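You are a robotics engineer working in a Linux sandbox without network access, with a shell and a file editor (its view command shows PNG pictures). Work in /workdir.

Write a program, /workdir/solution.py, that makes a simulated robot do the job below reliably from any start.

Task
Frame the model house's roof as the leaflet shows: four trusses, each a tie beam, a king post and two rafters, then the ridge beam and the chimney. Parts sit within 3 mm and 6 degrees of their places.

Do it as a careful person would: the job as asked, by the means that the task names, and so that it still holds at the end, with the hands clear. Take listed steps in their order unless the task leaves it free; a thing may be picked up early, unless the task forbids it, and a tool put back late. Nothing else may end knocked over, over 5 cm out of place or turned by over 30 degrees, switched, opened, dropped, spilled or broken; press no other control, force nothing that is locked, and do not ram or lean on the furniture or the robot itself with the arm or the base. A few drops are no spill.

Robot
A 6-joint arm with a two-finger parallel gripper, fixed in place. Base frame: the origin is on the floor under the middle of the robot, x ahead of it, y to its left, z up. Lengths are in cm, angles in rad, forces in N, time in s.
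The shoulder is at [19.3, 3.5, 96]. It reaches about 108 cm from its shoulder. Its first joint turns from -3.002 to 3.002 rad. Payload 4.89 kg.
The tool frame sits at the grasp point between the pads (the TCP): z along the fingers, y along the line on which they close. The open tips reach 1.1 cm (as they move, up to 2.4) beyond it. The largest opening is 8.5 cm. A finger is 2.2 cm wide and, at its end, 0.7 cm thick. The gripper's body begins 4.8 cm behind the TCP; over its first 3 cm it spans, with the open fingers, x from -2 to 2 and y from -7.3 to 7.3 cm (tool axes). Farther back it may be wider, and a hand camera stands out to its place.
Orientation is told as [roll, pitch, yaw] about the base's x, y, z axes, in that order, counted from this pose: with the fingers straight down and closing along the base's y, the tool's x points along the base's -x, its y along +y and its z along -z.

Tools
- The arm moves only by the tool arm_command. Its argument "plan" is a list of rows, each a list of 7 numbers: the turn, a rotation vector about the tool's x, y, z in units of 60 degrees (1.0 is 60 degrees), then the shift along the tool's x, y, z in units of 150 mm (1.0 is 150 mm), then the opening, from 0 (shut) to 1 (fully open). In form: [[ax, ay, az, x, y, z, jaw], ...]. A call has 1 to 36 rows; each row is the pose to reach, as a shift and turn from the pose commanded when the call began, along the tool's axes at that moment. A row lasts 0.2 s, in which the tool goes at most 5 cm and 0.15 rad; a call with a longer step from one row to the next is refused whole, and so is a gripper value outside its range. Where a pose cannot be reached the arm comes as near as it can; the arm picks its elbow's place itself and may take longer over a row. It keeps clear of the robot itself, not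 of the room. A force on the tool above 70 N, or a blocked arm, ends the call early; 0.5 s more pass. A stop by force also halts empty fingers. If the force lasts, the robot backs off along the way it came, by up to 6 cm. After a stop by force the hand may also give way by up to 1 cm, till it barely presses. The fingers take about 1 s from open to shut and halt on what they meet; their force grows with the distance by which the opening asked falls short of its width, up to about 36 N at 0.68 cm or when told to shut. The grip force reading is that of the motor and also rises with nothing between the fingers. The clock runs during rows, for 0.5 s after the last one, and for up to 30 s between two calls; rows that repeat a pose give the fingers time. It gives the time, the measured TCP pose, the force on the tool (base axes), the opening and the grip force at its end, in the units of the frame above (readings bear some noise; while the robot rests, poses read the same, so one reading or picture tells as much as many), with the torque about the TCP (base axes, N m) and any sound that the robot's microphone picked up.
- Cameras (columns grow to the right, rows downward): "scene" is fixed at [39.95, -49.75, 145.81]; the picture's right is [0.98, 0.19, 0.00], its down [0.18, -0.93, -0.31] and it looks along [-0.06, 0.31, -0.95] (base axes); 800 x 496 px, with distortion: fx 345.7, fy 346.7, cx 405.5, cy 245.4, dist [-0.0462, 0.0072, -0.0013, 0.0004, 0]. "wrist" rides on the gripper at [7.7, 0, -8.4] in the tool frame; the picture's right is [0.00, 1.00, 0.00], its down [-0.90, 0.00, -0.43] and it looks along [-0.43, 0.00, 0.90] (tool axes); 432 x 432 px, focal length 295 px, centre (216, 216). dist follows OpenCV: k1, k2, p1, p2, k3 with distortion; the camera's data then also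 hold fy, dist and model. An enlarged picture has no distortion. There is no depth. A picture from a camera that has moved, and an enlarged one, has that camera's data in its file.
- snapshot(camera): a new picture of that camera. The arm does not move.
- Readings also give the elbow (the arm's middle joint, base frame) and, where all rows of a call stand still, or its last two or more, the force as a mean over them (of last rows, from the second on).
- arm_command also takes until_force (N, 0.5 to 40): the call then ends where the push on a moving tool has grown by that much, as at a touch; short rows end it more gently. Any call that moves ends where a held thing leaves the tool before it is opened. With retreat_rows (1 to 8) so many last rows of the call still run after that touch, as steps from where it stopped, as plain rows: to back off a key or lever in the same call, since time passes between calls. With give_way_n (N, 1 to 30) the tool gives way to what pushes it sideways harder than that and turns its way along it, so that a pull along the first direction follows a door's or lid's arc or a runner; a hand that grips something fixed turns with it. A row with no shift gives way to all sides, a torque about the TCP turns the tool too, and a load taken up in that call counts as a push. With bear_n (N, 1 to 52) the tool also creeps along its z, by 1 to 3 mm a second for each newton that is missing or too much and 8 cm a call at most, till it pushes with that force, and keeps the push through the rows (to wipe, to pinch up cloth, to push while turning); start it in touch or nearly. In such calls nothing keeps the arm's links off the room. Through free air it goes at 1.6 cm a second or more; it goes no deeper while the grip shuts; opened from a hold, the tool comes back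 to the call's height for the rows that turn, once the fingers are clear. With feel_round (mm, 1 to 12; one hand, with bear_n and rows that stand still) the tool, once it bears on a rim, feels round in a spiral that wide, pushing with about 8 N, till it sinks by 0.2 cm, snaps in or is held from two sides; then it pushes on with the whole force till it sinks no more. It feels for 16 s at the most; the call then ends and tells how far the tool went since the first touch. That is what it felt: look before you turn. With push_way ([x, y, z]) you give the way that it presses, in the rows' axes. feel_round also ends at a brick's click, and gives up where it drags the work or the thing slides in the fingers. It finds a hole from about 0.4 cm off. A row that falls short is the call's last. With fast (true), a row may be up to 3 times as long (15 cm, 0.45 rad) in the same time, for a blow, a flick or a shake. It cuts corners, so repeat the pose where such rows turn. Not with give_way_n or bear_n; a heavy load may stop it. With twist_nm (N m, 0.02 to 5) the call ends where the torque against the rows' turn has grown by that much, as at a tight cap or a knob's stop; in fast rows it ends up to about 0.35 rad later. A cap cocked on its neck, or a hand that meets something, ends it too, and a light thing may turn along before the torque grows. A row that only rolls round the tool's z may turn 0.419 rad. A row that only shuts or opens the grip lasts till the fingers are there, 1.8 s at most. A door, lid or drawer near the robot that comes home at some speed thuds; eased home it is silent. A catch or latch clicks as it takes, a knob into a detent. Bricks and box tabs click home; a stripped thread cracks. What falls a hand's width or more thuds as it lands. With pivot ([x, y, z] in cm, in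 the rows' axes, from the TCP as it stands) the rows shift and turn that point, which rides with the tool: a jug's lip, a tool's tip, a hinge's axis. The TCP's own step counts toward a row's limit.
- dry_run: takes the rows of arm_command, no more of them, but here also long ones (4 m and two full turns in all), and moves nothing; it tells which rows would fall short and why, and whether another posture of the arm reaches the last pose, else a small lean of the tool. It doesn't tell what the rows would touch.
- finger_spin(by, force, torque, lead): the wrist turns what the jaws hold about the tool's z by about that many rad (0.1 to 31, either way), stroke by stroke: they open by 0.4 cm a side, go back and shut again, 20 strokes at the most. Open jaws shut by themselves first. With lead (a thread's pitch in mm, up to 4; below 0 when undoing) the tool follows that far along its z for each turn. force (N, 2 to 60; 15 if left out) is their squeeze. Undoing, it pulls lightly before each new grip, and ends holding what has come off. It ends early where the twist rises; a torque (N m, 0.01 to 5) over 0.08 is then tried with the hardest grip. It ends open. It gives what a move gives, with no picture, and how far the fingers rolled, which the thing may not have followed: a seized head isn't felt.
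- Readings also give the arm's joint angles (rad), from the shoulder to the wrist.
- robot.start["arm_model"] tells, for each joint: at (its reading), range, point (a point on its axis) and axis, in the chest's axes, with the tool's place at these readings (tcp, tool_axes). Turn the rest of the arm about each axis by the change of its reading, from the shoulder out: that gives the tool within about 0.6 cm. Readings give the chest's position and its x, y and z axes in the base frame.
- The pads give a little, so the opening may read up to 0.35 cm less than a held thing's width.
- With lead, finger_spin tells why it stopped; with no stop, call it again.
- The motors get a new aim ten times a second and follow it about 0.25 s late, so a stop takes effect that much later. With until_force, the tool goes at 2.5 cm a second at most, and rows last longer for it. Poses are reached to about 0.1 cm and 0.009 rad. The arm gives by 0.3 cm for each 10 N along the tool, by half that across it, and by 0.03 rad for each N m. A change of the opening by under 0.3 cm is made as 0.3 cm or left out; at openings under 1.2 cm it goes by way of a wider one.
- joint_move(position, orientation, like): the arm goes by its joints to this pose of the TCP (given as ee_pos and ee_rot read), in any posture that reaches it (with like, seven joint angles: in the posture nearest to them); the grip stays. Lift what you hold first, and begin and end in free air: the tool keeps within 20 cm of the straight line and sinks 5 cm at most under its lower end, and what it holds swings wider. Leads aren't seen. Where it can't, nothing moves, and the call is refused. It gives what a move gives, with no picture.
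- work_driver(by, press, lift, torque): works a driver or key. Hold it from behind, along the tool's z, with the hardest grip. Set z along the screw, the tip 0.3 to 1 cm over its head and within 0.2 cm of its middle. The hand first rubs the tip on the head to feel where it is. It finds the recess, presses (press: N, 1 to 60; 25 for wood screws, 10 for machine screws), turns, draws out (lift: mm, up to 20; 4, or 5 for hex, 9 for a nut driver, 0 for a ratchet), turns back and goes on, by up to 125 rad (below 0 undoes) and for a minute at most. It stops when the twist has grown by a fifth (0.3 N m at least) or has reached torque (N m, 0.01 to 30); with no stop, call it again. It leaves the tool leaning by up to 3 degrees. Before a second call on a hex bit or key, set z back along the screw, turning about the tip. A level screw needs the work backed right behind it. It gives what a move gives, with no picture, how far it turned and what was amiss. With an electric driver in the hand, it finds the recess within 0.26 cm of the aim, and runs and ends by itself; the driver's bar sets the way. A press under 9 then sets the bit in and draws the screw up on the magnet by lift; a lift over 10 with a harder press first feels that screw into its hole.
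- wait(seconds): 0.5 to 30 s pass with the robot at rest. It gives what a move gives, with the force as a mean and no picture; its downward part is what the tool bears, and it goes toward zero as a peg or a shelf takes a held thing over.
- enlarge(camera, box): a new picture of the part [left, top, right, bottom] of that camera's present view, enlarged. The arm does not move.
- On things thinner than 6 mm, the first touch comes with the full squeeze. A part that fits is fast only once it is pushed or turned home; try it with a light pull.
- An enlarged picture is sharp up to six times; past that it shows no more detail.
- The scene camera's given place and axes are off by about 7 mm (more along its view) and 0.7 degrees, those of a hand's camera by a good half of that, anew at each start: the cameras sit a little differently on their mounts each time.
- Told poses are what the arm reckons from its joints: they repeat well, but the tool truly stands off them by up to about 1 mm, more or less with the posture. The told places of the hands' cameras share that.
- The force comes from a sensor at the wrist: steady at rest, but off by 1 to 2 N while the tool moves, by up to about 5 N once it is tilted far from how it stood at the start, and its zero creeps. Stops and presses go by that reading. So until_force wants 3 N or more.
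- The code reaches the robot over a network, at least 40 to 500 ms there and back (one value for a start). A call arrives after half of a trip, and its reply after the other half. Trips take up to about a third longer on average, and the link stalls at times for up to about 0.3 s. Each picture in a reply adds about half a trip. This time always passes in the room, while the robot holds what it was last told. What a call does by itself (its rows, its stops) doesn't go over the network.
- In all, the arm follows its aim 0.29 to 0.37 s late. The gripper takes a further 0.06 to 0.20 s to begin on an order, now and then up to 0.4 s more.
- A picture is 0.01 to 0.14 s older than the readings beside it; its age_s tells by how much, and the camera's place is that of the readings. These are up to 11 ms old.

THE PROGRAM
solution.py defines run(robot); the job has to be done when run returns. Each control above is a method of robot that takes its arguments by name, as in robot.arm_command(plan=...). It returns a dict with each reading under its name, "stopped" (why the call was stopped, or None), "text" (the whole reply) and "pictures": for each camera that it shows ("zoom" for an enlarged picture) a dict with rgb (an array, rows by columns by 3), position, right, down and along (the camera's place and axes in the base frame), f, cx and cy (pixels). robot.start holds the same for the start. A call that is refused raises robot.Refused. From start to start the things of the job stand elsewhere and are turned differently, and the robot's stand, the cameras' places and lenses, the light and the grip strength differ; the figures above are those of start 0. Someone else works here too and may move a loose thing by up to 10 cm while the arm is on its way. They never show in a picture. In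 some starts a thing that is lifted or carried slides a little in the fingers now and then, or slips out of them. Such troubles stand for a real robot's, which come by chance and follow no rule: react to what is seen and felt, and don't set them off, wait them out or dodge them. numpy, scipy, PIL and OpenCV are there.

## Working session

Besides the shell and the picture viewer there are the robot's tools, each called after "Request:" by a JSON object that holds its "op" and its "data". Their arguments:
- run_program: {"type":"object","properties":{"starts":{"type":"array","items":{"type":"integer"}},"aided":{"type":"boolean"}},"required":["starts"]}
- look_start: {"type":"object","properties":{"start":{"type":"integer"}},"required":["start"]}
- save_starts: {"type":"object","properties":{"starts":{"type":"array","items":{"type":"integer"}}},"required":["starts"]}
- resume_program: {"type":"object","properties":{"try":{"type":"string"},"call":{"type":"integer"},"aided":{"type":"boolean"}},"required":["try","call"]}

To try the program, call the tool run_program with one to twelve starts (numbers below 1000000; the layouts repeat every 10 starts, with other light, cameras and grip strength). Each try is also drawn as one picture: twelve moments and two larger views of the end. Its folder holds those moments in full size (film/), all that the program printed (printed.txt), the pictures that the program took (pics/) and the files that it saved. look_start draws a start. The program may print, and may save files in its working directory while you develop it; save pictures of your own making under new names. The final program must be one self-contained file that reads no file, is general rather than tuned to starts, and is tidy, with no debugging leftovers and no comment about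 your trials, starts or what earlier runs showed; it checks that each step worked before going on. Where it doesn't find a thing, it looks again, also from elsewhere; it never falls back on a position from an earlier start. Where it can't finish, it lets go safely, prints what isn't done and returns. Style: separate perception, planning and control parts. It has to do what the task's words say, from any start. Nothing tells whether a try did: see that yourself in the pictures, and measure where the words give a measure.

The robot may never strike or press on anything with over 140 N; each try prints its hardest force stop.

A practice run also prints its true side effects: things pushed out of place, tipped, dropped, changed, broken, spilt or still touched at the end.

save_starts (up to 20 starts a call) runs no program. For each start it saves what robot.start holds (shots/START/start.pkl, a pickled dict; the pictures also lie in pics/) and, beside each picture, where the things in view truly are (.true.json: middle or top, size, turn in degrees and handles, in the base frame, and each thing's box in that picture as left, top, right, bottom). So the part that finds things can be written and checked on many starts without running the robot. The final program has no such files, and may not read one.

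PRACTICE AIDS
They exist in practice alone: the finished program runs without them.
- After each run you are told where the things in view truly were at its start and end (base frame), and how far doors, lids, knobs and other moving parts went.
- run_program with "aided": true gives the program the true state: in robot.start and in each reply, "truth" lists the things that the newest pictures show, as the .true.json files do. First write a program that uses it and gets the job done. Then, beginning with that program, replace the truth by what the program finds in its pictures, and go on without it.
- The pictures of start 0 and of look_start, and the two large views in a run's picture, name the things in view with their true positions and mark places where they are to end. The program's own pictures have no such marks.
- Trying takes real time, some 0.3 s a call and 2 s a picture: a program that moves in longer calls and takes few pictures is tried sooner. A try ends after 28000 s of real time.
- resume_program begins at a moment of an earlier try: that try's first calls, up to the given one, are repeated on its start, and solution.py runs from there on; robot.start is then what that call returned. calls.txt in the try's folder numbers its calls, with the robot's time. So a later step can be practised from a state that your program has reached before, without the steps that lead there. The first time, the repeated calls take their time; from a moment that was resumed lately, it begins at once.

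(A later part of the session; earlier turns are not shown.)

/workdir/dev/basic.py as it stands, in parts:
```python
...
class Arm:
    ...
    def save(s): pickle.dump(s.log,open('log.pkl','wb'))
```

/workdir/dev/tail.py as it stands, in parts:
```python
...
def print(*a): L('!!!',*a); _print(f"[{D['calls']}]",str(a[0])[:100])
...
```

Request:
{"op": "run_program", "data": {"starts": [120,121,122,123,124,125,126,127,128,129]}}

```text
start 120: the program ran to its end; ended at 1250 s after 581 calls; force stops 0; side effects: none; picture: runs/048_start120/film.png
truly, at the start (base frame, cm): model house middle [63.5, -10.0, 77.8], turned -90.0 degrees; rafter middle [73.6, 8.1, 75.2], turned 121.0 degrees; rafter middle [48.6, 12.3, 74.7], turned 59.0 degrees; rafter middle [63.4, 14.6, 77.2], turned 90.0 degrees; rafter middle [80.8, -12.9, 74.7], turned 27.0 degrees; rafter middle [45.3, 15.9, 74.7], turned -91.0 degrees; rafter middle [64.6, 31.2, 77.2], turned -49.0 degrees; rafter middle [48.9, 29.4, 75.3], turned 145.0 degrees; rafter middle [81.0, 37.6, 74.7], turned -26.0 degrees; tie beam middle [60.3, -35.2, 74.7], turned -3.0 degrees; king post middle [54.0, -51.3, 79.5], turned -100.0 degrees; tie beam middle [46.0, -35.7, 74.7], turned -88.0 degrees; king post middle [58.6, -52.2, 79.5], turned -100.0 degrees; tie beam middle [82.0, -42.0, 74.7], turned -85.0 degrees; king post middle [63.2, -53.0, 79.5], turned -100.0 degrees; tie beam middle [66.2, -42.3, 74.7], turned 3.0 degrees
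truly, at the end (base frame, cm): model house middle [63.5, -9.9, 77.8], turned -90.0 degrees; rafter middle [54.5, -6.1, 83.2], turned 91.0 degrees; rafter middle [54.5, -17.4, 83.2], turned -90.0 degrees; rafter middle [60.5, -6.1, 83.2], turned 90.0 degrees; rafter middle [72.5, -6.1, 83.2], turned 90.0 degrees; rafter middle [60.6, -17.3, 83.2], turned -90.0 degrees; rafter middle [66.5, -6.1, 83.2], turned 90.0 degrees; rafter middle [66.5, -17.3, 83.2], turned -90.0 degrees; rafter middle [72.5, -17.3, 83.2], turned -90.0 degrees; tie beam middle [54.5, -11.7, 79.9], turned -90.0 degrees; king post middle [54.5, -11.7, 84.3], turned -90.0 degrees; tie beam middle [60.5, -11.7, 79.9], turned -90.0 degrees; king post middle [60.5, -11.7, 84.3], turned -90.0 degrees; tie beam middle [72.6, -11.7, 79.9], turned 90.0 degrees; king post middle [66.5, -11.7, 84.3], turned 90.0 degrees; tie beam middle [66.5, -11.7, 79.9], turned -90.0 degrees
Trying again: the fingers did not close on a rafter.
The roof is framed.

start 121: the program ran to its end; ended at 1843 s after 681 calls; force stops 0; side effects: none; picture: runs/048_start121/film.png
truly, at the start (base frame, cm): model house middle [62.2, 46.6, 77.8], turned 140.0 degrees; rafter middle [30.4, 48.5, 75.2], turned -95.0 degrees; rafter middle [40.7, 43.4, 74.7], turned -45.0 degrees; rafter middle [41.5, 64.6, 75.3], turned 103.0 degrees; rafter middle [15.6, 53.7, 74.7], turned -22.0 degrees; rafter middle [15.9, 79.0, 74.7], turned -70.0 degrees; rafter middle [19.9, 61.2, 75.3], turned -6.0 degrees; rafter middle [32.5, 82.2, 74.7], turned -112.0 degrees; rafter middle [37.8, 73.3, 75.1], turned 87.0 degrees; tie beam middle [69.1, 29.7, 74.7], turned 43.0 degrees; king post middle [81.3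, 13.6, 79.5], turned -42.0 degrees; tie beam middle [68.7, 22.3, 74.7], turned 52.0 degrees; king post middle [84.5, 17.0, 79.5], turned -42.0 degrees; tie beam middle [73.8, 18.2, 74.7], turned 59.0 degrees; king post middle [87.7, 20.5, 79.5], turned -42.0 degrees; tie beam middle [90.4, 8.0, 74.7], turned 63.0 degrees
truly, at the end (base frame, cm): model house middle [62.2, 46.7, 77.8], turned 140.0 degrees; rafter middle [54.7, 49.1, 83.2], turned 140.0 degrees; rafter middle [50.8, 44.5, 83.2], turned 139.0 degrees; rafter middle [62.4, 58.3, 83.2], turned 140.0 degrees; rafter middle [71.0, 51.0, 83.2], turned -40.0 degrees; rafter middle [58.6, 53.7, 83.2], turned 140.0 degrees; rafter middle [67.2, 46.5, 83.2], turned -40.0 degrees; rafter middle [63.3, 41.8, 83.2], turned -41.0 degrees; rafter middle [59.4, 37.3, 83.2], turned -40.0 degrees; tie beam middle [66.7, 54.7, 79.9], turned -40.0 degrees; king post middle [55.1, 40.9, 84.3], turned -40.0 degrees; tie beam middle [62.9, 50.1, 79.9], turned -40.0 degrees; king post middle [59.0, 45.5, 84.3], turned -40.0 degrees; tie beam middle [59.0, 45.5, 79.9], turned -40.0 degrees; king post middle [66.7, 54.6, 84.3], turned 140.0 degrees; tie beam middle [55.1, 40.9, 79.9], turned -40.0 degrees
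The roof is framed.

start 122: the program ran to its end; ended at 1973 s after 720 calls; force stops 0; side effects: none; picture: runs/048_start122/film.png
truly, at the start (base frame, cm): model house middle [46.4, 45.7, 77.8], turned 46.0 degrees; rafter middle [12.6, 59.6, 75.3], turned -141.0 degrees; rafter middle [42.9, 67.0, 74.7], turned -125.0 degrees; rafter middle [26.0, 51.2, 74.7], turned 74.0 degrees; rafter middle [34.4, 68.9, 74.7], turned 62.0 degrees; rafter middle [2.8, 62.8, 74.7], turned 142.0 degrees; rafter middle [10.8, 72.1, 77.2], turned -45.0 degrees; rafter middle [14.1, 75.5, 77.2], turned -45.0 degrees; rafter middle [20.2, 85.1, 75.0], turned 41.0 degrees; tie beam middle [53.4, 32.9, 74.7], turned 45.0 degrees; king post middle [59.6, 5.8, 79.5], turned -49.0 degrees; tie beam middle [69.1, 49.5, 74.7], turned 119.0 degrees; king post middle [63.1, 8.9, 79.5], turned -49.0 degrees; tie beam middle [56.6, 28.6, 74.7], turned -132.0 degrees; king post middle [66.7, 12.0, 79.5], turned -49.0 degrees; tie beam middle [58.7, 17.9, 74.7], turned 43.0 degrees
truly, at the end (base frame, cm): model house middle [46.4, 45.7, 77.8], turned 46.0 degrees; rafter middle [50.1, 36.7, 83.2], turned -133.0 degrees; rafter middle [49.3, 53.1, 83.2], turned 46.0 degrees; rafter middle [57.9, 44.9, 83.2], turned 46.0 degrees; rafter middle [45.0, 57.3, 83.2], turned 46.0 degrees; rafter middle [37.2, 49.1, 83.2], turned -133.0 degrees; rafter middle [41.5, 45.0, 83.2], turned -134.0 degrees; rafter middle [45.9, 40.8, 83.2], turned -134.0 degrees; rafter middle [53.6, 49.0, 83.2], turned 47.0 degrees; tie beam middle [54.0, 40.7, 79.9], turned 46.0 degrees; king post middle [41.1, 53.2, 84.3], turned -133.0 degrees; tie beam middle [45.4, 49.1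, 79.9], turned -134.0 degrees; king post middle [45.4, 49.0, 84.3], turned -132.0 degrees; tie beam middle [49.7, 44.9, 79.9], turned -134.0 degrees; king post middle [49.8, 44.9, 84.3], turned 47.0 degrees; tie beam middle [41.1, 53.2, 79.9], turned 46.0 degrees
Trying again: a part slipped out of the fingers.
Trying again: a ridge is not where it was.
The roof is framed.

start 123: the program ran to its end; ended at 1750 s after 660 calls; force stops 0; side effects: none; picture: runs/048_start123/film.png
truly, at the start (base frame, cm): model house middle [46.0, 56.9, 77.8], turned -42.0 degrees; rafter middle [57.7, 67.4, 74.7], turned 106.0 degrees; rafter middle [26.3, 68.8, 77.2], turned 127.0 degrees; rafter middle [38.7, 81.8, 75.0], turned -7.0 degrees; rafter middle [31.4, 74.7, 75.8], turned 81.0 degrees; rafter middle [14.9, 89.9, 74.7], turned -161.0 degrees; rafter middle [19.4, 62.0, 74.7], turned 134.0 degrees; rafter middle [12.9, 61.5, 74.7], turned 123.0 degrees; rafter middle [31.3, 96.8, 75.1], turned 98.0 degrees; tie beam middle [56.2, 41.7, 74.7], turned 46.0 degrees; king post middle [77.8, 22.5, 79.5], turned -27.0 degrees; tie beam middle [64.6, 39.9, 74.7], turned 31.0 degrees; king post middle [79.9, 26.7, 79.5], turned -27.0 degrees; tie beam middle [59.6, 22.1, 74.7], turned 144.0 degrees; king post middle [82.1, 30.9, 79.5], turned -27.0 degrees; tie beam middle [76.3, 40.8, 74.7], turned 37.0 degrees
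truly, at the end (base frame, cm): model house middle [46.0, 56.9, 77.8], turned -42.0 degrees; rafter middle [57.6, 58.6, 83.2], turned -42.0 degrees; rafter middle [41.1, 57.3, 83.2], turned 138.0 degrees; rafter middle [45.4, 45.4, 83.2], turned -43.0 degrees; rafter middle [37.1, 52.9, 83.2], turned 138.0 degrees; rafter middle [49.5, 49.8, 83.2], turned -42.0 degrees; rafter middle [49.2, 66.2, 83.2], turned 138.0 degrees; rafter middle [45.2, 61.8, 83.2], turned 138.0 degrees; rafter middle [53.5, 54.2, 83.2], turned -43.0 degrees; tie beam middle [41.3, 49.1, 79.9], turned 138.0 degrees; king post middle [53.4, 62.4, 84.3], turned 138.0 degrees; tie beam middle [45.3, 53.5, 79.9], turned 138.0 degrees; king post middle [49.4, 58.0, 84.3], turned -42.0 degrees; tie beam middle [53.4, 62.4, 79.9], turned -42.0 degrees; king post middle [45.3, 53.6, 84.3], turned 138.0 degrees; tie beam middle [49.3, 58.0, 79.9], turned 138.0 degrees
Trying again: the rafter does not go into a socket.
The roof is framed.

start 124: the program ran to its end; ended at 1790 s after 772 calls; force stops 0; side effects: none; picture: runs/048_start124/film.png
truly, at the start (base frame, cm): model house middle [55.5, 48.5, 77.8], turned -45.0 degrees; rafter middle [23.7, 55.9, 74.7], turned 132.0 degrees; rafter middle [35.1, 45.8, 74.7], turned 121.0 degrees; rafter middle [31.9, 61.4, 75.8], turned 5.0 degrees; rafter middle [62.3, 68.9, 74.7], turned -24.0 degrees; rafter middle [13.2, 74.8, 74.7], turned 22.0 degrees; rafter middle [43.8, 82.1, 74.7], turned -168.0 degrees; rafter middle [27.9, 71.9, 75.3], turned -51.0 degrees; rafter middle [54.2, 81.7, 74.7], turned 42.0 degrees; tie beam middle [62.1, 29.2, 74.7], turned 41.0 degrees; king post middle [78.6, 13.0, 79.5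], turned -47.0 degrees; tie beam middle [74.7, 31.3, 74.7], turned -126.0 degrees; king post middle [82.0, 16.2, 79.5], turned -47.0 degrees; tie beam middle [84.1, 46.3, 74.7], turned 132.0 degrees; king post middle [85.5, 19.4, 79.5], turned -47.0 degrees; tie beam middle [79.4, 24.9, 74.7], turned 37.0 degrees
truly, at the end (base frame, cm): model house middle [55.6, 48.5, 77.8], turned -45.0 degrees; rafter middle [59.2, 57.6, 83.2], turned 135.0 degrees; rafter middle [55.0, 53.4, 83.2], turned 135.0 degrees; rafter middle [46.5, 44.9, 83.2], turned 135.0 degrees; rafter middle [58.7, 41.1, 83.2], turned -46.0 degrees; rafter middle [54.3, 36.9, 83.2], turned -45.0 degrees; rafter middle [62.9, 45.4, 83.2], turned -45.0 degrees; rafter middle [50.7, 49.1, 83.2], turned 135.0 degrees; rafter middle [67.2, 49.6, 83.2], turned -46.0 degrees; tie beam middle [50.4, 40.9, 79.9], turned -45.0 degrees; king post middle [58.9, 49.4, 84.3], turned 134.0 degrees; tie beam middle [54.7, 45.2, 79.9], turned 135.0 degrees; king post middle [50.4, 40.9, 84.3], turned 135.0 degrees; tie beam middle [58.9, 49.4, 79.9], turned -45.0 degrees; king post middle [54.7, 45.2, 84.3], turned -45.0 degrees; tie beam middle [63.2, 53.6, 79.9], turned 135.0 degrees
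Trying again: the fingers met something on their way to a tie.
Trying again: a part slipped out of the fingers.
Trying again: the rafter did not sit in the fingers as it should.
Trying again: a part slipped out of the fingers.
The roof is framed.

start 125: the program ran to its end; ended at 2196 s after 896 calls; force stops 0; side effects: none; picture: runs/048_start125/film.png
truly, at the start (base frame, cm): model house middle [59.7, 44.2, 77.8], turned -46.0 degrees; rafter middle [19.0, 57.5, 74.7], turned 121.0 degrees; rafter middle [44.3, 80.2, 74.7], turned 10.0 degrees; rafter middle [48.7, 58.5, 74.7], turned 14.0 degrees; rafter middle [57.9, 69.2, 74.7], turned 44.0 degrees; rafter middle [39.8, 80.0, 75.1], turned -174.0 degrees; rafter middle [17.5, 56.1, 74.7], turned 117.0 degrees; rafter middle [22.8, 78.8, 74.7], turned -10.0 degrees; rafter middle [50.8, 75.5, 74.7], turned 92.0 degrees; tie beam middle [62.1, 19.1, 74.7], turned 140.0 degrees; king post middle [81.9, 18.8, 79.5], turned -61.0 degrees; tie beam middle [75.9, 31.9, 74.7], turned 65.0 degrees; king post middle [86.0, 21.0, 79.5], turned -61.0 degrees; tie beam middle [77.6, 22.8, 74.7], turned 45.0 degrees; king post middle [90.1, 23.3, 79.5], turned -61.0 degrees; tie beam middle [101.3, 18.0, 74.7], turned -143.0 degrees
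truly, at the end (base frame, cm): model house middle [59.7, 44.1, 77.8], turned -46.0 degrees; rafter middle [67.0, 40.9, 83.2], turned -47.0 degrees; rafter middle [62.7, 36.7, 83.2], turned -46.0 degrees; rafter middle [59.2, 49.0, 83.2], turned 134.0 degrees; rafter middle [54.9, 44.8, 83.2], turned 133.0 degrees; rafter middle [63.5, 53.1, 83.2], turned 133.0 degrees; rafter middle [71.3, 44.9, 83.2], turned -46.0 degrees; rafter middle [50.5, 40.7, 83.2], turned 133.0 degrees; rafter middle [58.3, 32.6, 83.2], turned -46.0 degrees; tie beam middle [58.8, 40.7, 79.9], turned -46.0 degrees; king post middle [54.4, 36.6, 84.3], turned 134.0 degrees; tie beam middle [54.4, 36.6, 79.9], turned -46.0 degrees; king post middle [58.8, 40.7, 84.3], turned 133.0 degrees; tie beam middle [63.2, 44.9, 79.9], turned 134.0 degrees; king post middle [63.2, 44.9, 84.3], turned -46.0 degrees; tie beam middle [67.4, 49.0, 79.9], turned -46.0 degrees
Trying again: a part slipped out of the fingers.
Trying again: a rafter lies otherwise than thought.
Trying again: a part slipped out of the fingers.
Trying again: a chimney is not where it was.
The roof is framed.

start 126: the program ran to its end; ended at 1426 s after 655 calls; force stops 0; side effects: none; picture: runs/048_start126/film.png
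truly, at the start (base frame, cm): model house middle [52.2, 43.9, 77.8], turned -42.0 degrees; rafter middle [24.4, 48.9, 74.7], turned -49.0 degrees; rafter middle [35.6, 52.8, 75.0], turned 38.0 degrees; rafter middle [56.5, 61.8, 74.7], turned 83.0 degrees; rafter middle [27.6, 57.8, 75.3], turned -164.0 degrees; rafter middle [11.6, 63.0, 74.7], turned -143.0 degrees; rafter middle [21.3, 69.9, 77.2], turned -48.0 degrees; rafter middle [19.4, 80.3, 74.7], turned -165.0 degrees; rafter middle [22.8, 71.9, 75.3], turned 0.0 degrees; tie beam middle [61.5, 26.8, 74.7], turned -144.0 degrees; king post middle [76.0, 0.8, 79.5], turned -25.0 degrees; tie beam middle [64.8, 20.1, 74.7], turned 49.0 degrees; king post middle [78.0, 5.1, 79.5], turned -25.0 degrees; tie beam middle [73.7, 20.0, 74.7], turned -126.0 degrees; king post middle [80.0, 9.3, 79.5], turned -25.0 degrees; tie beam middle [81.3, 40.8, 74.7], turned -62.0 degrees
truly, at the end (base frame, cm): model house middle [52.2, 43.9, 77.8], turned -42.0 degrees; rafter middle [55.3, 53.1, 83.2], turned 138.0 degrees; rafter middle [59.6, 41.2, 83.2], turned -42.0 degrees; rafter middle [63.6, 45.6, 83.2], turned -42.0 degrees; rafter middle [43.2, 39.8, 83.2], turned 138.0 degrees; rafter middle [51.6, 32.3, 83.2], turned -43.0 degrees; rafter middle [47.3, 44.3, 83.2], turned 137.0 degrees; rafter middle [55.6, 36.7, 83.2], turned -42.0 degrees; rafter middle [51.3, 48.7, 83.2], turned 138.0 degrees; tie beam middle [47.4, 36.1, 79.9], turned -42.0 degrees; king post middle [59.5, 49.4, 84.3], turned -42.0 degrees; tie beam middle [51.4, 40.5, 79.9], turned -42.0 degrees; king post middle [55.4, 44.9, 84.3], turned 138.0 degrees; tie beam middle [59.5, 49.4, 79.9], turned 138.0 degrees; king post middle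 [51.4, 40.5, 84.3], turned 138.0 degrees; tie beam middle [55.4, 44.9, 79.9], turned -42.0 degrees
The roof is framed.

start 127: the program ran to its end; ended at 1357 s after 630 calls; force stops 0; side effects: none; picture: runs/048_start127/film.png
truly, at the start (base frame, cm): model house middle [38.8, 49.6, 77.8], turned -43.0 degrees; rafter middle [38.9, 76.5, 74.7], turned -123.0 degrees; rafter middle [19.8, 64.6, 75.3], turned -73.0 degrees; rafter middle [23.0, 64.4, 77.2], turned 138.0 degrees; rafter middle [51.3, 64.2, 74.7], turned 35.0 degrees; rafter middle [21.6, 92.8, 74.7], turned -119.0 degrees; rafter middle [-3.1, 80.2, 74.7], turned 25.0 degrees; rafter middle [-0.9, 61.3, 74.7], turned -23.0 degrees; rafter middle [12.9, 79.4, 75.8], turned 37.0 degrees; tie beam middle [55.4, 30.6, 74.7], turned 74.0 degrees; king post middle [61.1, 13.3, 79.5], turned -53.0 degrees; tie beam middle [48.5, 14.6, 74.7], turned -35.0 degrees; king post middle [64.9, 16.1, 79.5], turned -53.0 degrees; tie beam middle [63.8, 49.3, 74.7], turned -46.0 degrees; king post middle [68.6, 19.0, 79.5], turned -53.0 degrees; tie beam middle [64.2, 25.2, 74.7], turned 43.0 degrees
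truly, at the end (base frame, cm): model house middle [38.8, 49.6, 77.8], turned -43.0 degrees; rafter middle [46.2, 46.8, 83.2], turned -43.0 degrees; rafter middle [37.9, 38.0, 83.2], turned -43.0 degrees; rafter middle [29.7, 45.8, 83.2], turned 137.0 degrees; rafter middle [33.9, 50.1, 83.2], turned 137.0 degrees; rafter middle [42.1, 58.8, 83.2], turned 137.0 degrees; rafter middle [42.1, 42.4, 83.2], turned -43.0 degrees; rafter middle [38.0, 54.4, 83.2], turned 137.0 degrees; rafter middle [50.3, 51.2, 83.2], turned -44.0 degrees; tie beam middle [38.0, 46.2, 79.9], turned 137.0 degrees; king post middle [38.0, 46.3, 84.3], turned -42.0 degrees; tie beam middle [46.2, 55.0, 79.9], turned 137.0 degrees; king post middle [33.8, 41.9, 84.3], turned 137.0 degrees; tie beam middle [33.9, 41.9, 79.9], turned -43.0 degrees; king post middle [42.1, 50.6, 84.3], turned 137.0 degrees; tie beam middle [42.1, 50.6, 79.9], turned 137.0 degrees
Trying again: the fingers met something on their way to a rafter.
Trying again: the fingers met something on their way to a rafter.
The roof is framed.

start 128: the program ran to its end; ended at 1790 s after 687 calls; force stops 0; side effects: none; picture: runs/048_start128/film.png
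truly, at the start (base frame, cm): model house middle [57.3, -15.2, 77.8], turned -90.0 degrees; rafter middle [57.4, 7.1, 75.3], turned 164.0 degrees; rafter middle [44.3, 11.9, 74.7], turned -101.0 degrees; rafter middle [77.5, -11.2, 74.7], turned 17.0 degrees; rafter middle [90.6, 18.3, 74.7], turned -91.0 degrees; rafter middle [43.9, 25.0, 75.1], turned -121.0 degrees; rafter middle [59.7, 21.7, 75.3], turned -86.0 degrees; rafter middle [39.4, 11.8, 74.7], turned -89.0 degrees; rafter middle [75.6, 24.2, 74.7], turned -142.0 degrees; tie beam middle [56.6, -32.0, 74.7], turned 6.0 degrees; king post middle [50.9, -61.6, 79.5], turned -83.0 degrees; tie beam middle [77.9, -46.5, 74.7], turned -100.0 degrees; king post middle [55.6, -61.0, 79.5], turned -83.0 degrees; tie beam middle [41.1, -53.8, 74.7], turned 101.0 degrees; king post middle [60.2, -60.4, 79.5], turned -83.0 degrees; tie beam middle [62.1, -46.5, 74.7], turned 3.0 degrees
truly, at the end (base frame, cm): model house middle [57.3, -15.3, 77.8], turned -90.0 degrees; rafter middle [48.3, -22.6, 83.2], turned -90.0 degrees; rafter middle [54.4, -11.4, 83.2], turned 90.0 degrees; rafter middle [60.3, -22.7, 83.2], turned -90.0 degrees; rafter middle [66.3, -22.7, 83.2], turned -90.0 degrees; rafter middle [54.3, -22.6, 83.2], turned -90.0 degrees; rafter middle [48.4, -11.4, 83.2], turned 90.0 degrees; rafter middle [60.4, -11.4, 83.2], turned 90.0 degrees; rafter middle [66.4, -11.5, 83.2], turned 90.0 degrees; tie beam middle [48.4, -17.0, 79.9], turned -90.0 degrees; king post middle [66.4, -17.1, 84.3], turned 90.0 degrees; tie beam middle [60.4, -17.1, 79.9], turned -90.0 degrees; king post middle [60.4, -17.0, 84.3], turned 90.0 degrees; tie beam middle [66.4, -17.1, 79.9], turned -90.0 degrees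; king post middle [54.4, -17.0, 84.3], turned -90.0 degrees; tie beam middle [54.4, -17.0, 79.9], turned 90.0 degrees
Trying again: the fingers met something on their way to a rafter.
Trying again: a part slipped out of the fingers.
The roof is framed.

start 129: the program ran to its end; ended at 2008 s after 815 calls; force stops 0; side effects: none; picture: runs/048_start129/film.png
truly, at the start (base frame, cm): model house middle [52.3, 56.3, 77.8], turned -40.0 degrees; rafter middle [15.1, 67.0, 74.7], turned 59.0 degrees; rafter middle [30.0, 88.9, 75.3], turned -42.0 degrees; rafter middle [59.0, 80.1, 74.7], turned -46.0 degrees; rafter middle [48.7, 90.9, 74.7], turned 87.0 degrees; rafter middle [26.8, 94.4, 75.3], turned -171.0 degrees; rafter middle [18.7, 86.1, 77.2], turned -44.0 degrees; rafter middle [21.9, 89.5, 77.2], turned -44.0 degrees; rafter middle [14.1, 91.2, 75.1], turned -149.0 degrees; tie beam middle [65.7, 43.3, 74.7], turned 44.0 degrees; king post middle [77.3, 24.0, 79.5], turned -70.0 degrees; tie beam middle [67.2, 40.2, 74.7], turned 45.0 degrees; king post middle [81.7, 25.6, 79.5], turned -70.0 degrees; tie beam middle [70.0, 37.5, 74.7], turned 43.0 degrees; king post middle [86.1, 27.2, 79.5], turned -70.0 degrees; tie beam middle [69.8, 27.5, 74.7], turned 46.0 degrees
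truly, at the end (base frame, cm): model house middle [52.3, 56.3, 77.8], turned -40.0 degrees; rafter middle [55.2, 65.7, 83.2], turned 140.0 degrees; rafter middle [51.4, 61.1, 83.2], turned 140.0 degrees; rafter middle [60.0, 53.8, 83.2], turned -41.0 degrees; rafter middle [63.8, 58.4, 83.2], turned -40.0 degrees; rafter middle [52.2, 44.7, 83.2], turned -41.0 degrees; rafter middle [43.6, 51.9, 83.2], turned 140.0 degrees; rafter middle [47.4, 56.6, 83.2], turned 140.0 degrees; rafter middle [56.1, 49.3, 83.2], turned -41.0 degrees; tie beam middle [47.9, 48.3, 79.9], turned -40.0 degrees; king post middle [47.9, 48.3, 84.3], turned -40.0 degrees; tie beam middle [51.8, 52.9, 79.9], turned 140.0 degrees; king post middle [51.8, 53.0, 84.3], turned -40.0 degrees; tie beam middle [55.6, 57.4, 79.9], turned -41.0 degrees; king post middle [55.7, 57.4, 84.3], turned 140.0 degrees; tie beam middle [59.5, 62.0, 79.9], turned -40.0 degrees
Trying again: the fingers did not close on a tie.
Trying again: the rafter does not go into a socket.
Trying again: a part slipped out of the fingers.
The roof is framed.
```

```bash
cd /workdir && ls && cmp solution.py dev/solution_048.py && echo same && ls -d runs/048_* && ls runs/048_start120 && ls runs/048_start120/film && ls runs/048_start120/pics | tail -8
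```

```text
dev
pics
runs
shots
solution.py
src
start0
v
same
runs/048_start120
runs/048_start121
runs/048_start122
runs/048_start123
runs/048_start124
runs/048_start125
runs/048_start126
runs/048_start127
runs/048_start128
runs/048_start129
calls.txt
film
film.png
pics
printed.txt
solution.py
00_0s.png
01_42s.png
02_101s.png
03_158s.png
04_226s.png
05_285s.png
06_400s.png
07_501s.png
08_700s.png
09_966s.png
10_1072s.png
11_1250s.png
627_zoom.json
627_zoom.png
629_zoom.json
629_zoom.png
631_zoom.json
631_zoom.png
633_zoom.json
633_zoom.png
```

```bash
cd /workdir && cat > /tmp/mont.py <<'E'
import glob,os,sys
from PIL import Image, ImageDraw
def mont(starts,out):
    W=330
    im=Image.new('RGB',(W*5,W*len(starts)))
    for r,s in enumerate(starts):
        fs=sorted(glob.glob(f'runs/048_start{s}/pics/*.png'),key=lambda f:int(os.path.basename(f).split('_')[0]))[-5:]
        for c,f in enumerate(fs):
            p=Image.open(f).convert('RGB'); p.thumbnail((W,W))
            ImageDraw.Draw(p).text((3,3),f'{s} {os.path.basename(f)}',fill=(255,0,0))
            im.paste(p,(c*W,r*W))
    im.save(out)
mont(range(120,125),'v/m048a.png'); mont(range(125,130),'v/m048b.png')
E
python3 /tmp/mont.py; python3 -c "
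from PIL import Image
print(Image.open('/workdir/runs/048_start120/film.png').size)"
```

```text
(1280, 1000)
```

View /workdir/v/m048a.png

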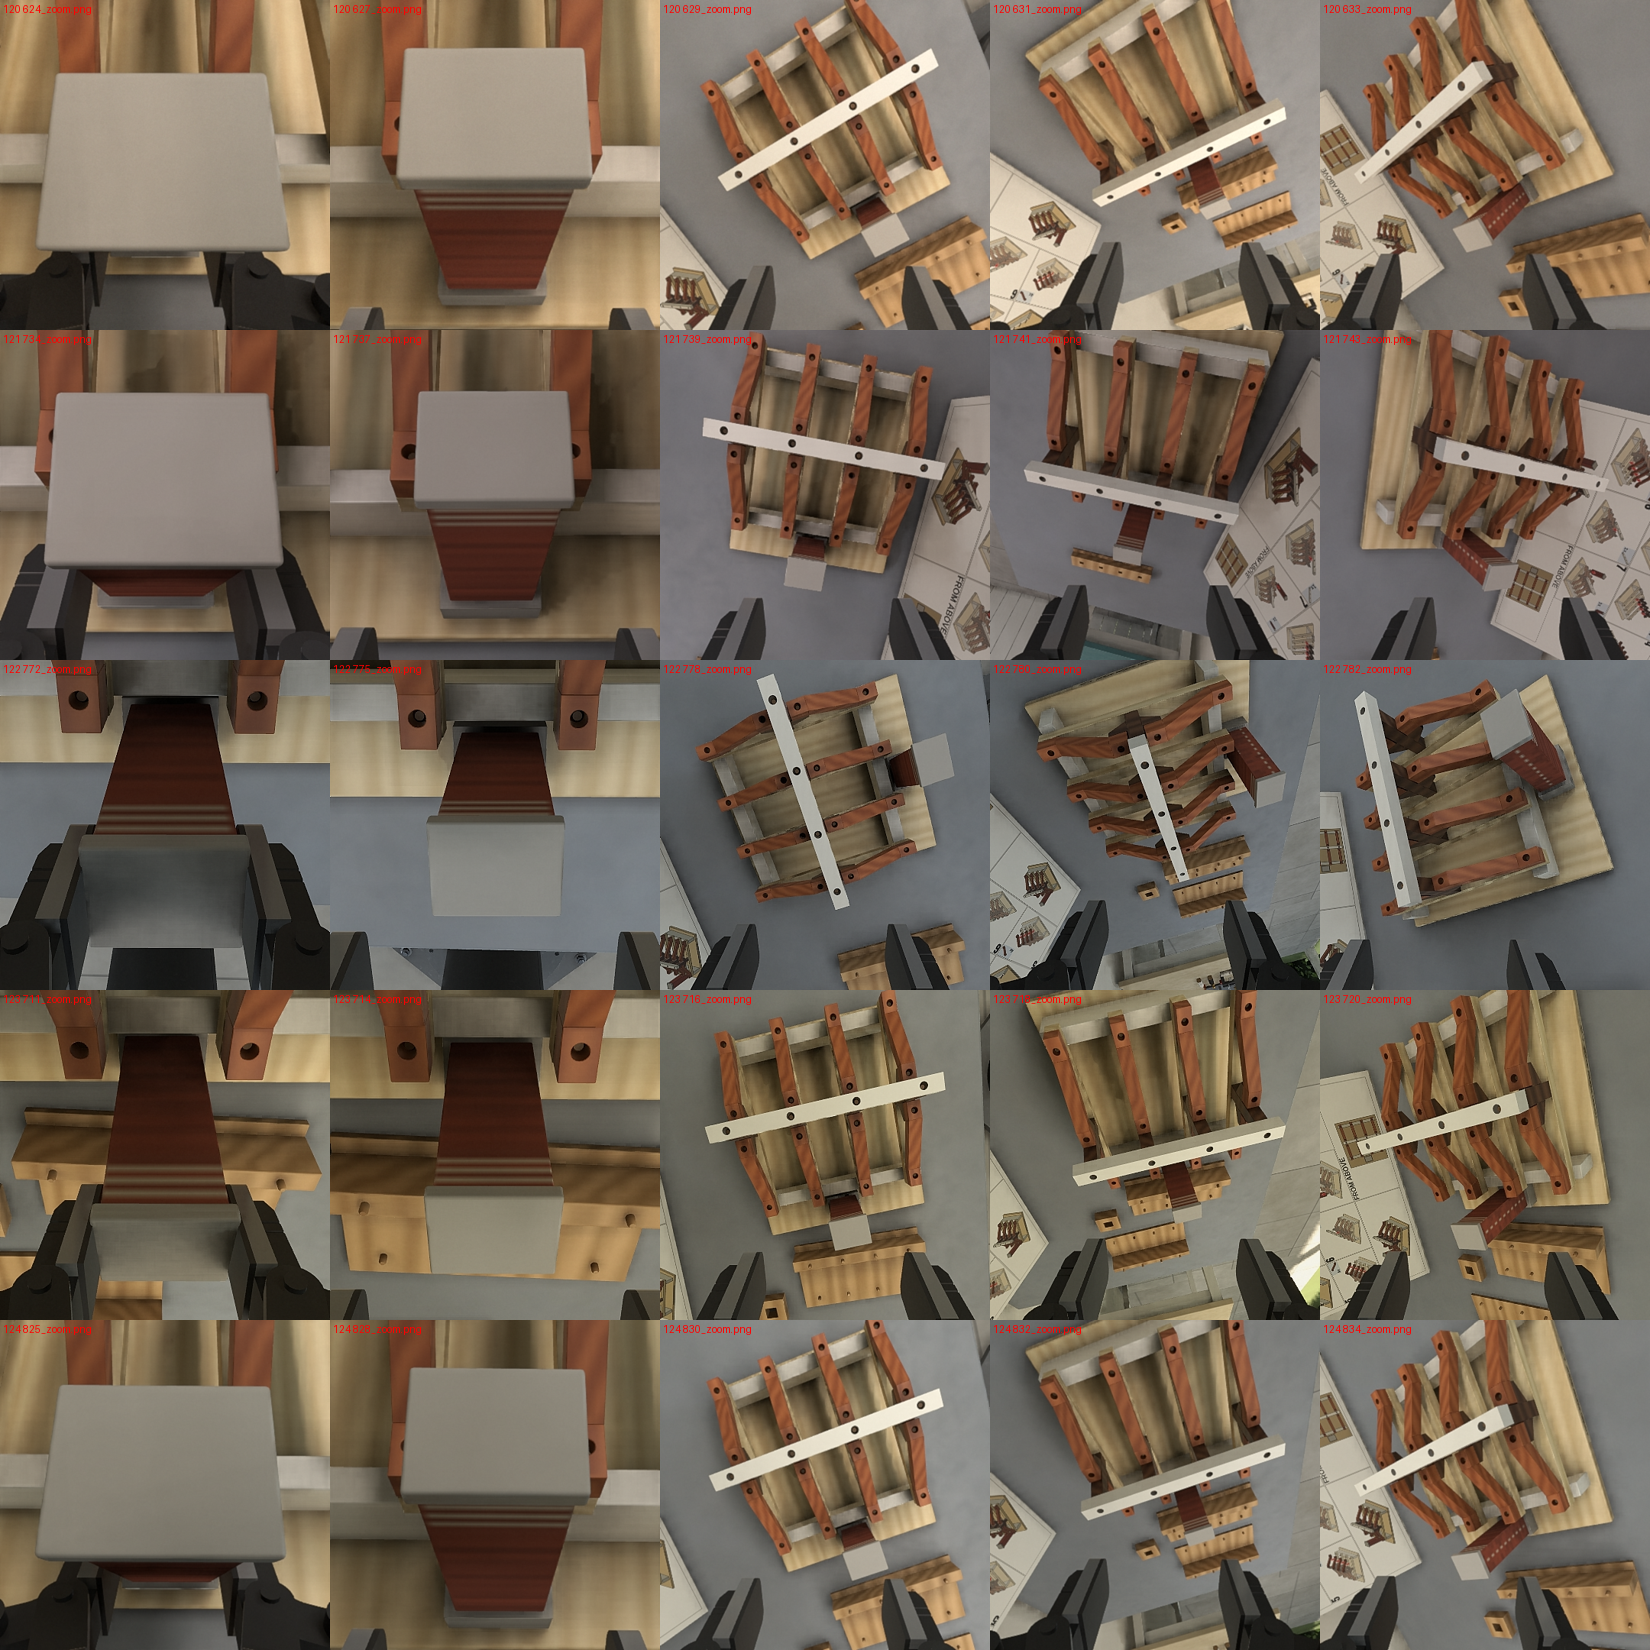

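View /workdir/v/m048b.png

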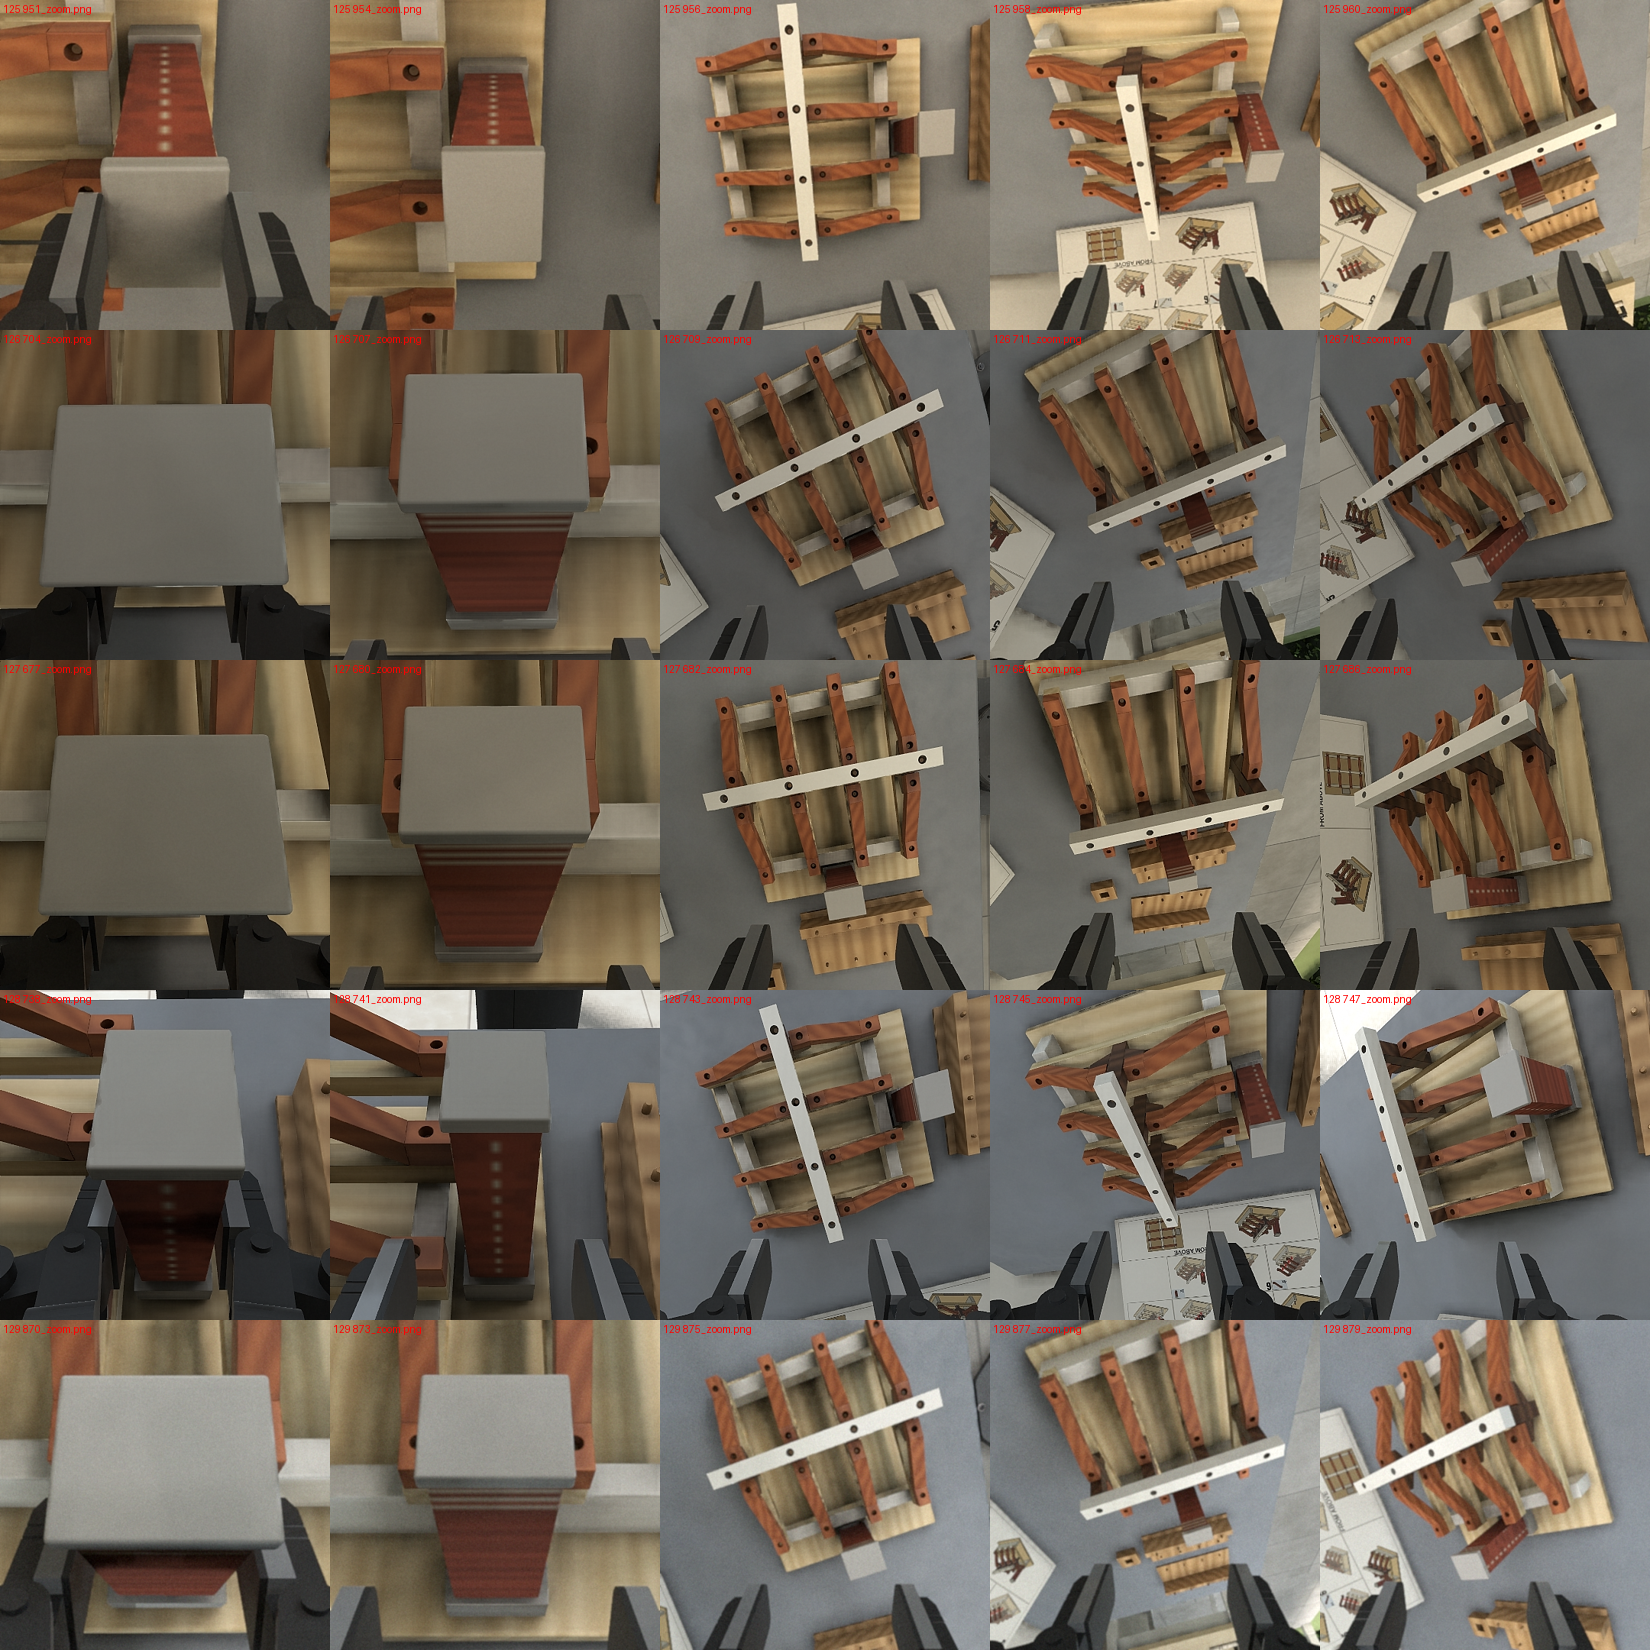

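View /workdir/runs/048_start120/film.png

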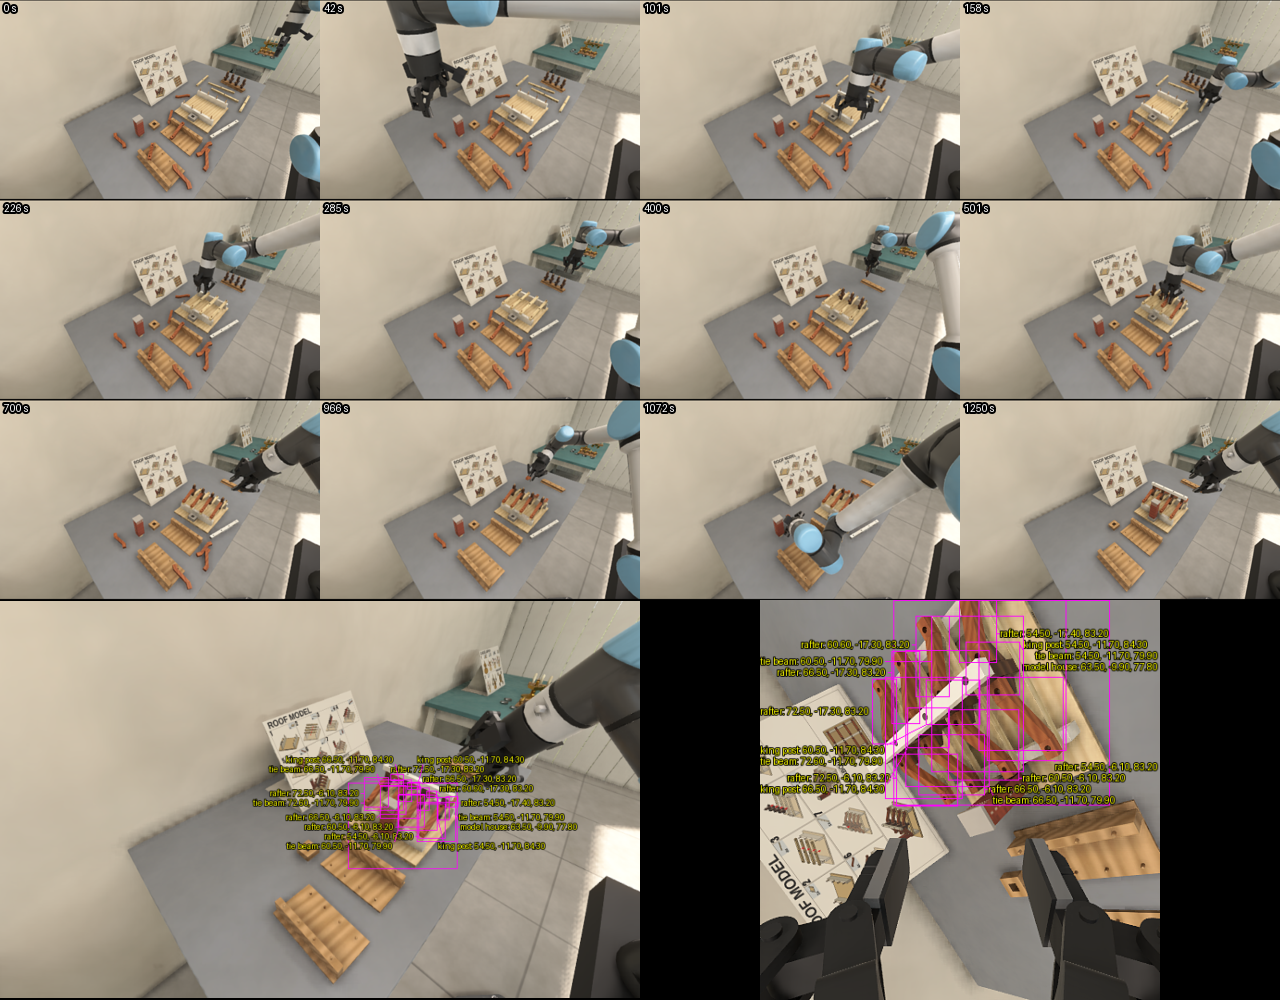

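```bash
cd /workdir && for s in 120 121 122 123 124 125 126 127 128 129; do echo "== $s"; cat runs/048_start$s/printed.txt; cmp runs/048_start$s/solution.py solution.py; done; python3 -m py_compile solution.py && echo compiles; rm -rf __pycache__; grep -nE "open\(|pickle|truth|np\.load|imread" solution.py; tail -130 solution.py
```

```text
== 120
Trying again: the fingers did not close on a rafter.
The roof is framed.
== 121
The roof is framed.
== 122
Trying again: a part slipped out of the fingers.
Trying again: a ridge is not where it was.
The roof is framed.
== 123
Trying again: the rafter does not go into a socket.
The roof is framed.
== 124
Trying again: the fingers met something on their way to a tie.
Trying again: a part slipped out of the fingers.
Trying again: the rafter did not sit in the fingers as it should.
Trying again: a part slipped out of the fingers.
The roof is framed.
== 125
Trying again: a part slipped out of the fingers.
Trying again: a rafter lies otherwise than thought.
Trying again: a part slipped out of the fingers.
Trying again: a chimney is not where it was.
The roof is framed.
== 126
The roof is framed.
== 127
Trying again: the fingers met something on their way to a rafter.
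Trying again: the fingers met something on their way to a rafter.
The roof is framed.
== 128
Trying again: the fingers met something on their way to a rafter.
Trying again: a part slipped out of the fingers.
The roof is framed.
== 129
Trying again: the fingers did not close on a tie.
Trying again: the rafter does not go into a socket.
Trying again: a part slipped out of the fingers.
The roof is framed.
compiles
            arm.feel(shift(0, 0, depth + 0.2) @ T, force=5, step=0.2)
        push, twist = arm.press(shift(0, 0, depth - 0.45) @ T, force, 0.14)
        return T, arm.tool[2, 3] - T[2, 3] < depth - 0.25, push, twist

    def thread(self, T, station, attempt):
        """Gets the load started at its station; tells the tool pose that then sets it down, or None."""
        most_twist = 0.2 + 0.05 * attempt
        if not station.place:
            corners = self.scene.load.corners
            foot = corners[np.argsort(apply(T, corners)[:, 2])[:4]].mean(0)
            for aside in SOCKET_PECKS[attempt]:
                spot, low, _, twist = self.peck(T, station.depth, np.add(aside, (0, SOCKET_LEAD * foot[1])), 5)
                if low:
                    return spot if twist < most_twist else None
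            return None
        spot, low, push, twist = self.peck(T, station.depth, PLACE_PECKS[attempt], 12)
        if low and push < FREE_RUNNING and twist < most_twist:
            return spot
        if attempt >= (len(PLACE_PECKS) - 1 if low else 2):
            self.arm.feel_round()
            return T
        return None

    def let_down(self, T, station, attempt):
        """Brings the load down from just above its station; tells whether it went home."""
        T = self.thread(T, station, attempt) if station.support else T
        if T is None:
            return False
        self.arm.press(shift(0, 0, -0.2) @ T, 12 if station.place else 5, 0.25)
        return (self.misfit(self.sight(station)) < (0.25 if station.place else (1.0, 1.0, 0.6))).all()

    def let_go(self, opening, station):
        """Opens the fingers, draws them back and sees how the part stands."""
        arm, scene = self.arm, self.scene
        arm.grip(opening)
        T = arm.tool @ scene.load.T @ station.sag
        if not station.place:
            T[2, 3] = station.settled.T[2, 3]
        part = self.latest = scene.set_down(T, 0.0 if station.place else station.depth)
        arm.draw_back(HOVER)
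        seen = scene.follow(part, self.look(part.corners)) and (scene.enter(part) or not station.place)
        if not seen and not (self.inspect(part) and (part.bearer or not station.place)):
            raise Setback(f"the {part.kind} did not stay as it was put")
        self.rechecked, self.doubts = None, 0

    def put_aside(self):
        """Lays the load on a free stretch of the table, however it sits in the fingers."""
        self.go(self.planner.over_free_table(self.gap))
        self.lay_down()

    def lay_down(self):
        """Lowers the load till it rests on whatever is below, and lets go."""
        arm = self.arm
        arm.feel(shift(0, 0, self.scene.table + fingertip(0) - arm.aim[2, 3]) @ arm.aim)
        arm.grip(min(FULL_GAP, arm.gap + 2))
        self.scene.drop(arm.tool)
        arm.draw_back(HOVER)

    def carry_on(self, places):
        """Finds a new route for a load whose first one has come to nothing, or puts it aside to be looked at anew."""
        load = self.scene.load
        part, held = load.at(self.arm.tool @ load.T), Grasp(inv(load.T), self.arm.held_width)
        wanted = places[0].kind == load.kind and load.mishaps < MOST_MISHAPS and not self.scene.strays()
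        load.mishaps += 1
        for by_table in (False, True) if wanted else ():
            hops, _ = self.planner.route(part, places, held, by_table)
            if hops:
                return self.put(hops[0])
        return self.put_aside()

    def step(self):
        """Does what is most pressing; tells whether there was anything left to do.

        Taking stock leads past the table's edges, so a load is put aside first unless that keeps failing.
        """
        scene, places, self.attempt = self.scene, self.scene.open_places(), None
        if scene.ground is None:
            self.survey()
        elif scene.load and MOST_DOUBTS <= self.doubts <= 2 * MOST_DOUBTS:
            self.put_aside()
        elif self.doubts >= MOST_DOUBTS:
            self.take_stock()
        elif scene.lost:
            self.search(scene.lost[0].kind)
        elif scene.load:
            self.carry_on(places)
        elif scene.strays():
            self.clear_house(scene.strays()[0])
        elif len(scene.built) != self.checked and (not places or places in STEPS):
            self.check_roof()
            self.checked = len(scene.built)
        elif places:
            self.advance(places)
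        else:
            return False
        return True

    def build(self):
        setbacks = 0
        for _ in range(MOST_STEPS):
            try:
                if setbacks >= MOST_SETBACKS or not self.step():
                    return
            except Slip as slip:
                print(f"Trying again: {slip}.")
                self.scene.drop(self.arm.tool)
                self.arm.grip(3.0)
            except (Setback, self.arm.robot.Refused) as trouble:
                print(f"Trying again: {trouble}.")
                self.planner.failed += [self.attempt] * (self.attempt is not None)
                setbacks, self.doubts = setbacks + 1, self.doubts + 1

    def finish(self):
        """Leaves the hand empty and clear, and says what is not done."""
        for release in (self.put_aside, self.lay_down):
            with contextlib.suppress(Setback, self.arm.robot.Refused):
                if self.scene.load:
                    release()
        with contextlib.suppress(Setback, self.arm.robot.Refused):
            self.climb(self.scene.table + SAFE_HEIGHT + 6 - self.arm.aim[2, 3])
        undone = [place.name for step in STEPS for place in step if place not in self.scene.built]
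        print(f"Not done: {', '.join(undone)}." if undone else "The roof is framed.")


def run(robot):
    builder = Builder(robot)
    try:
        builder.build()
    finally:
        builder.finish()
```

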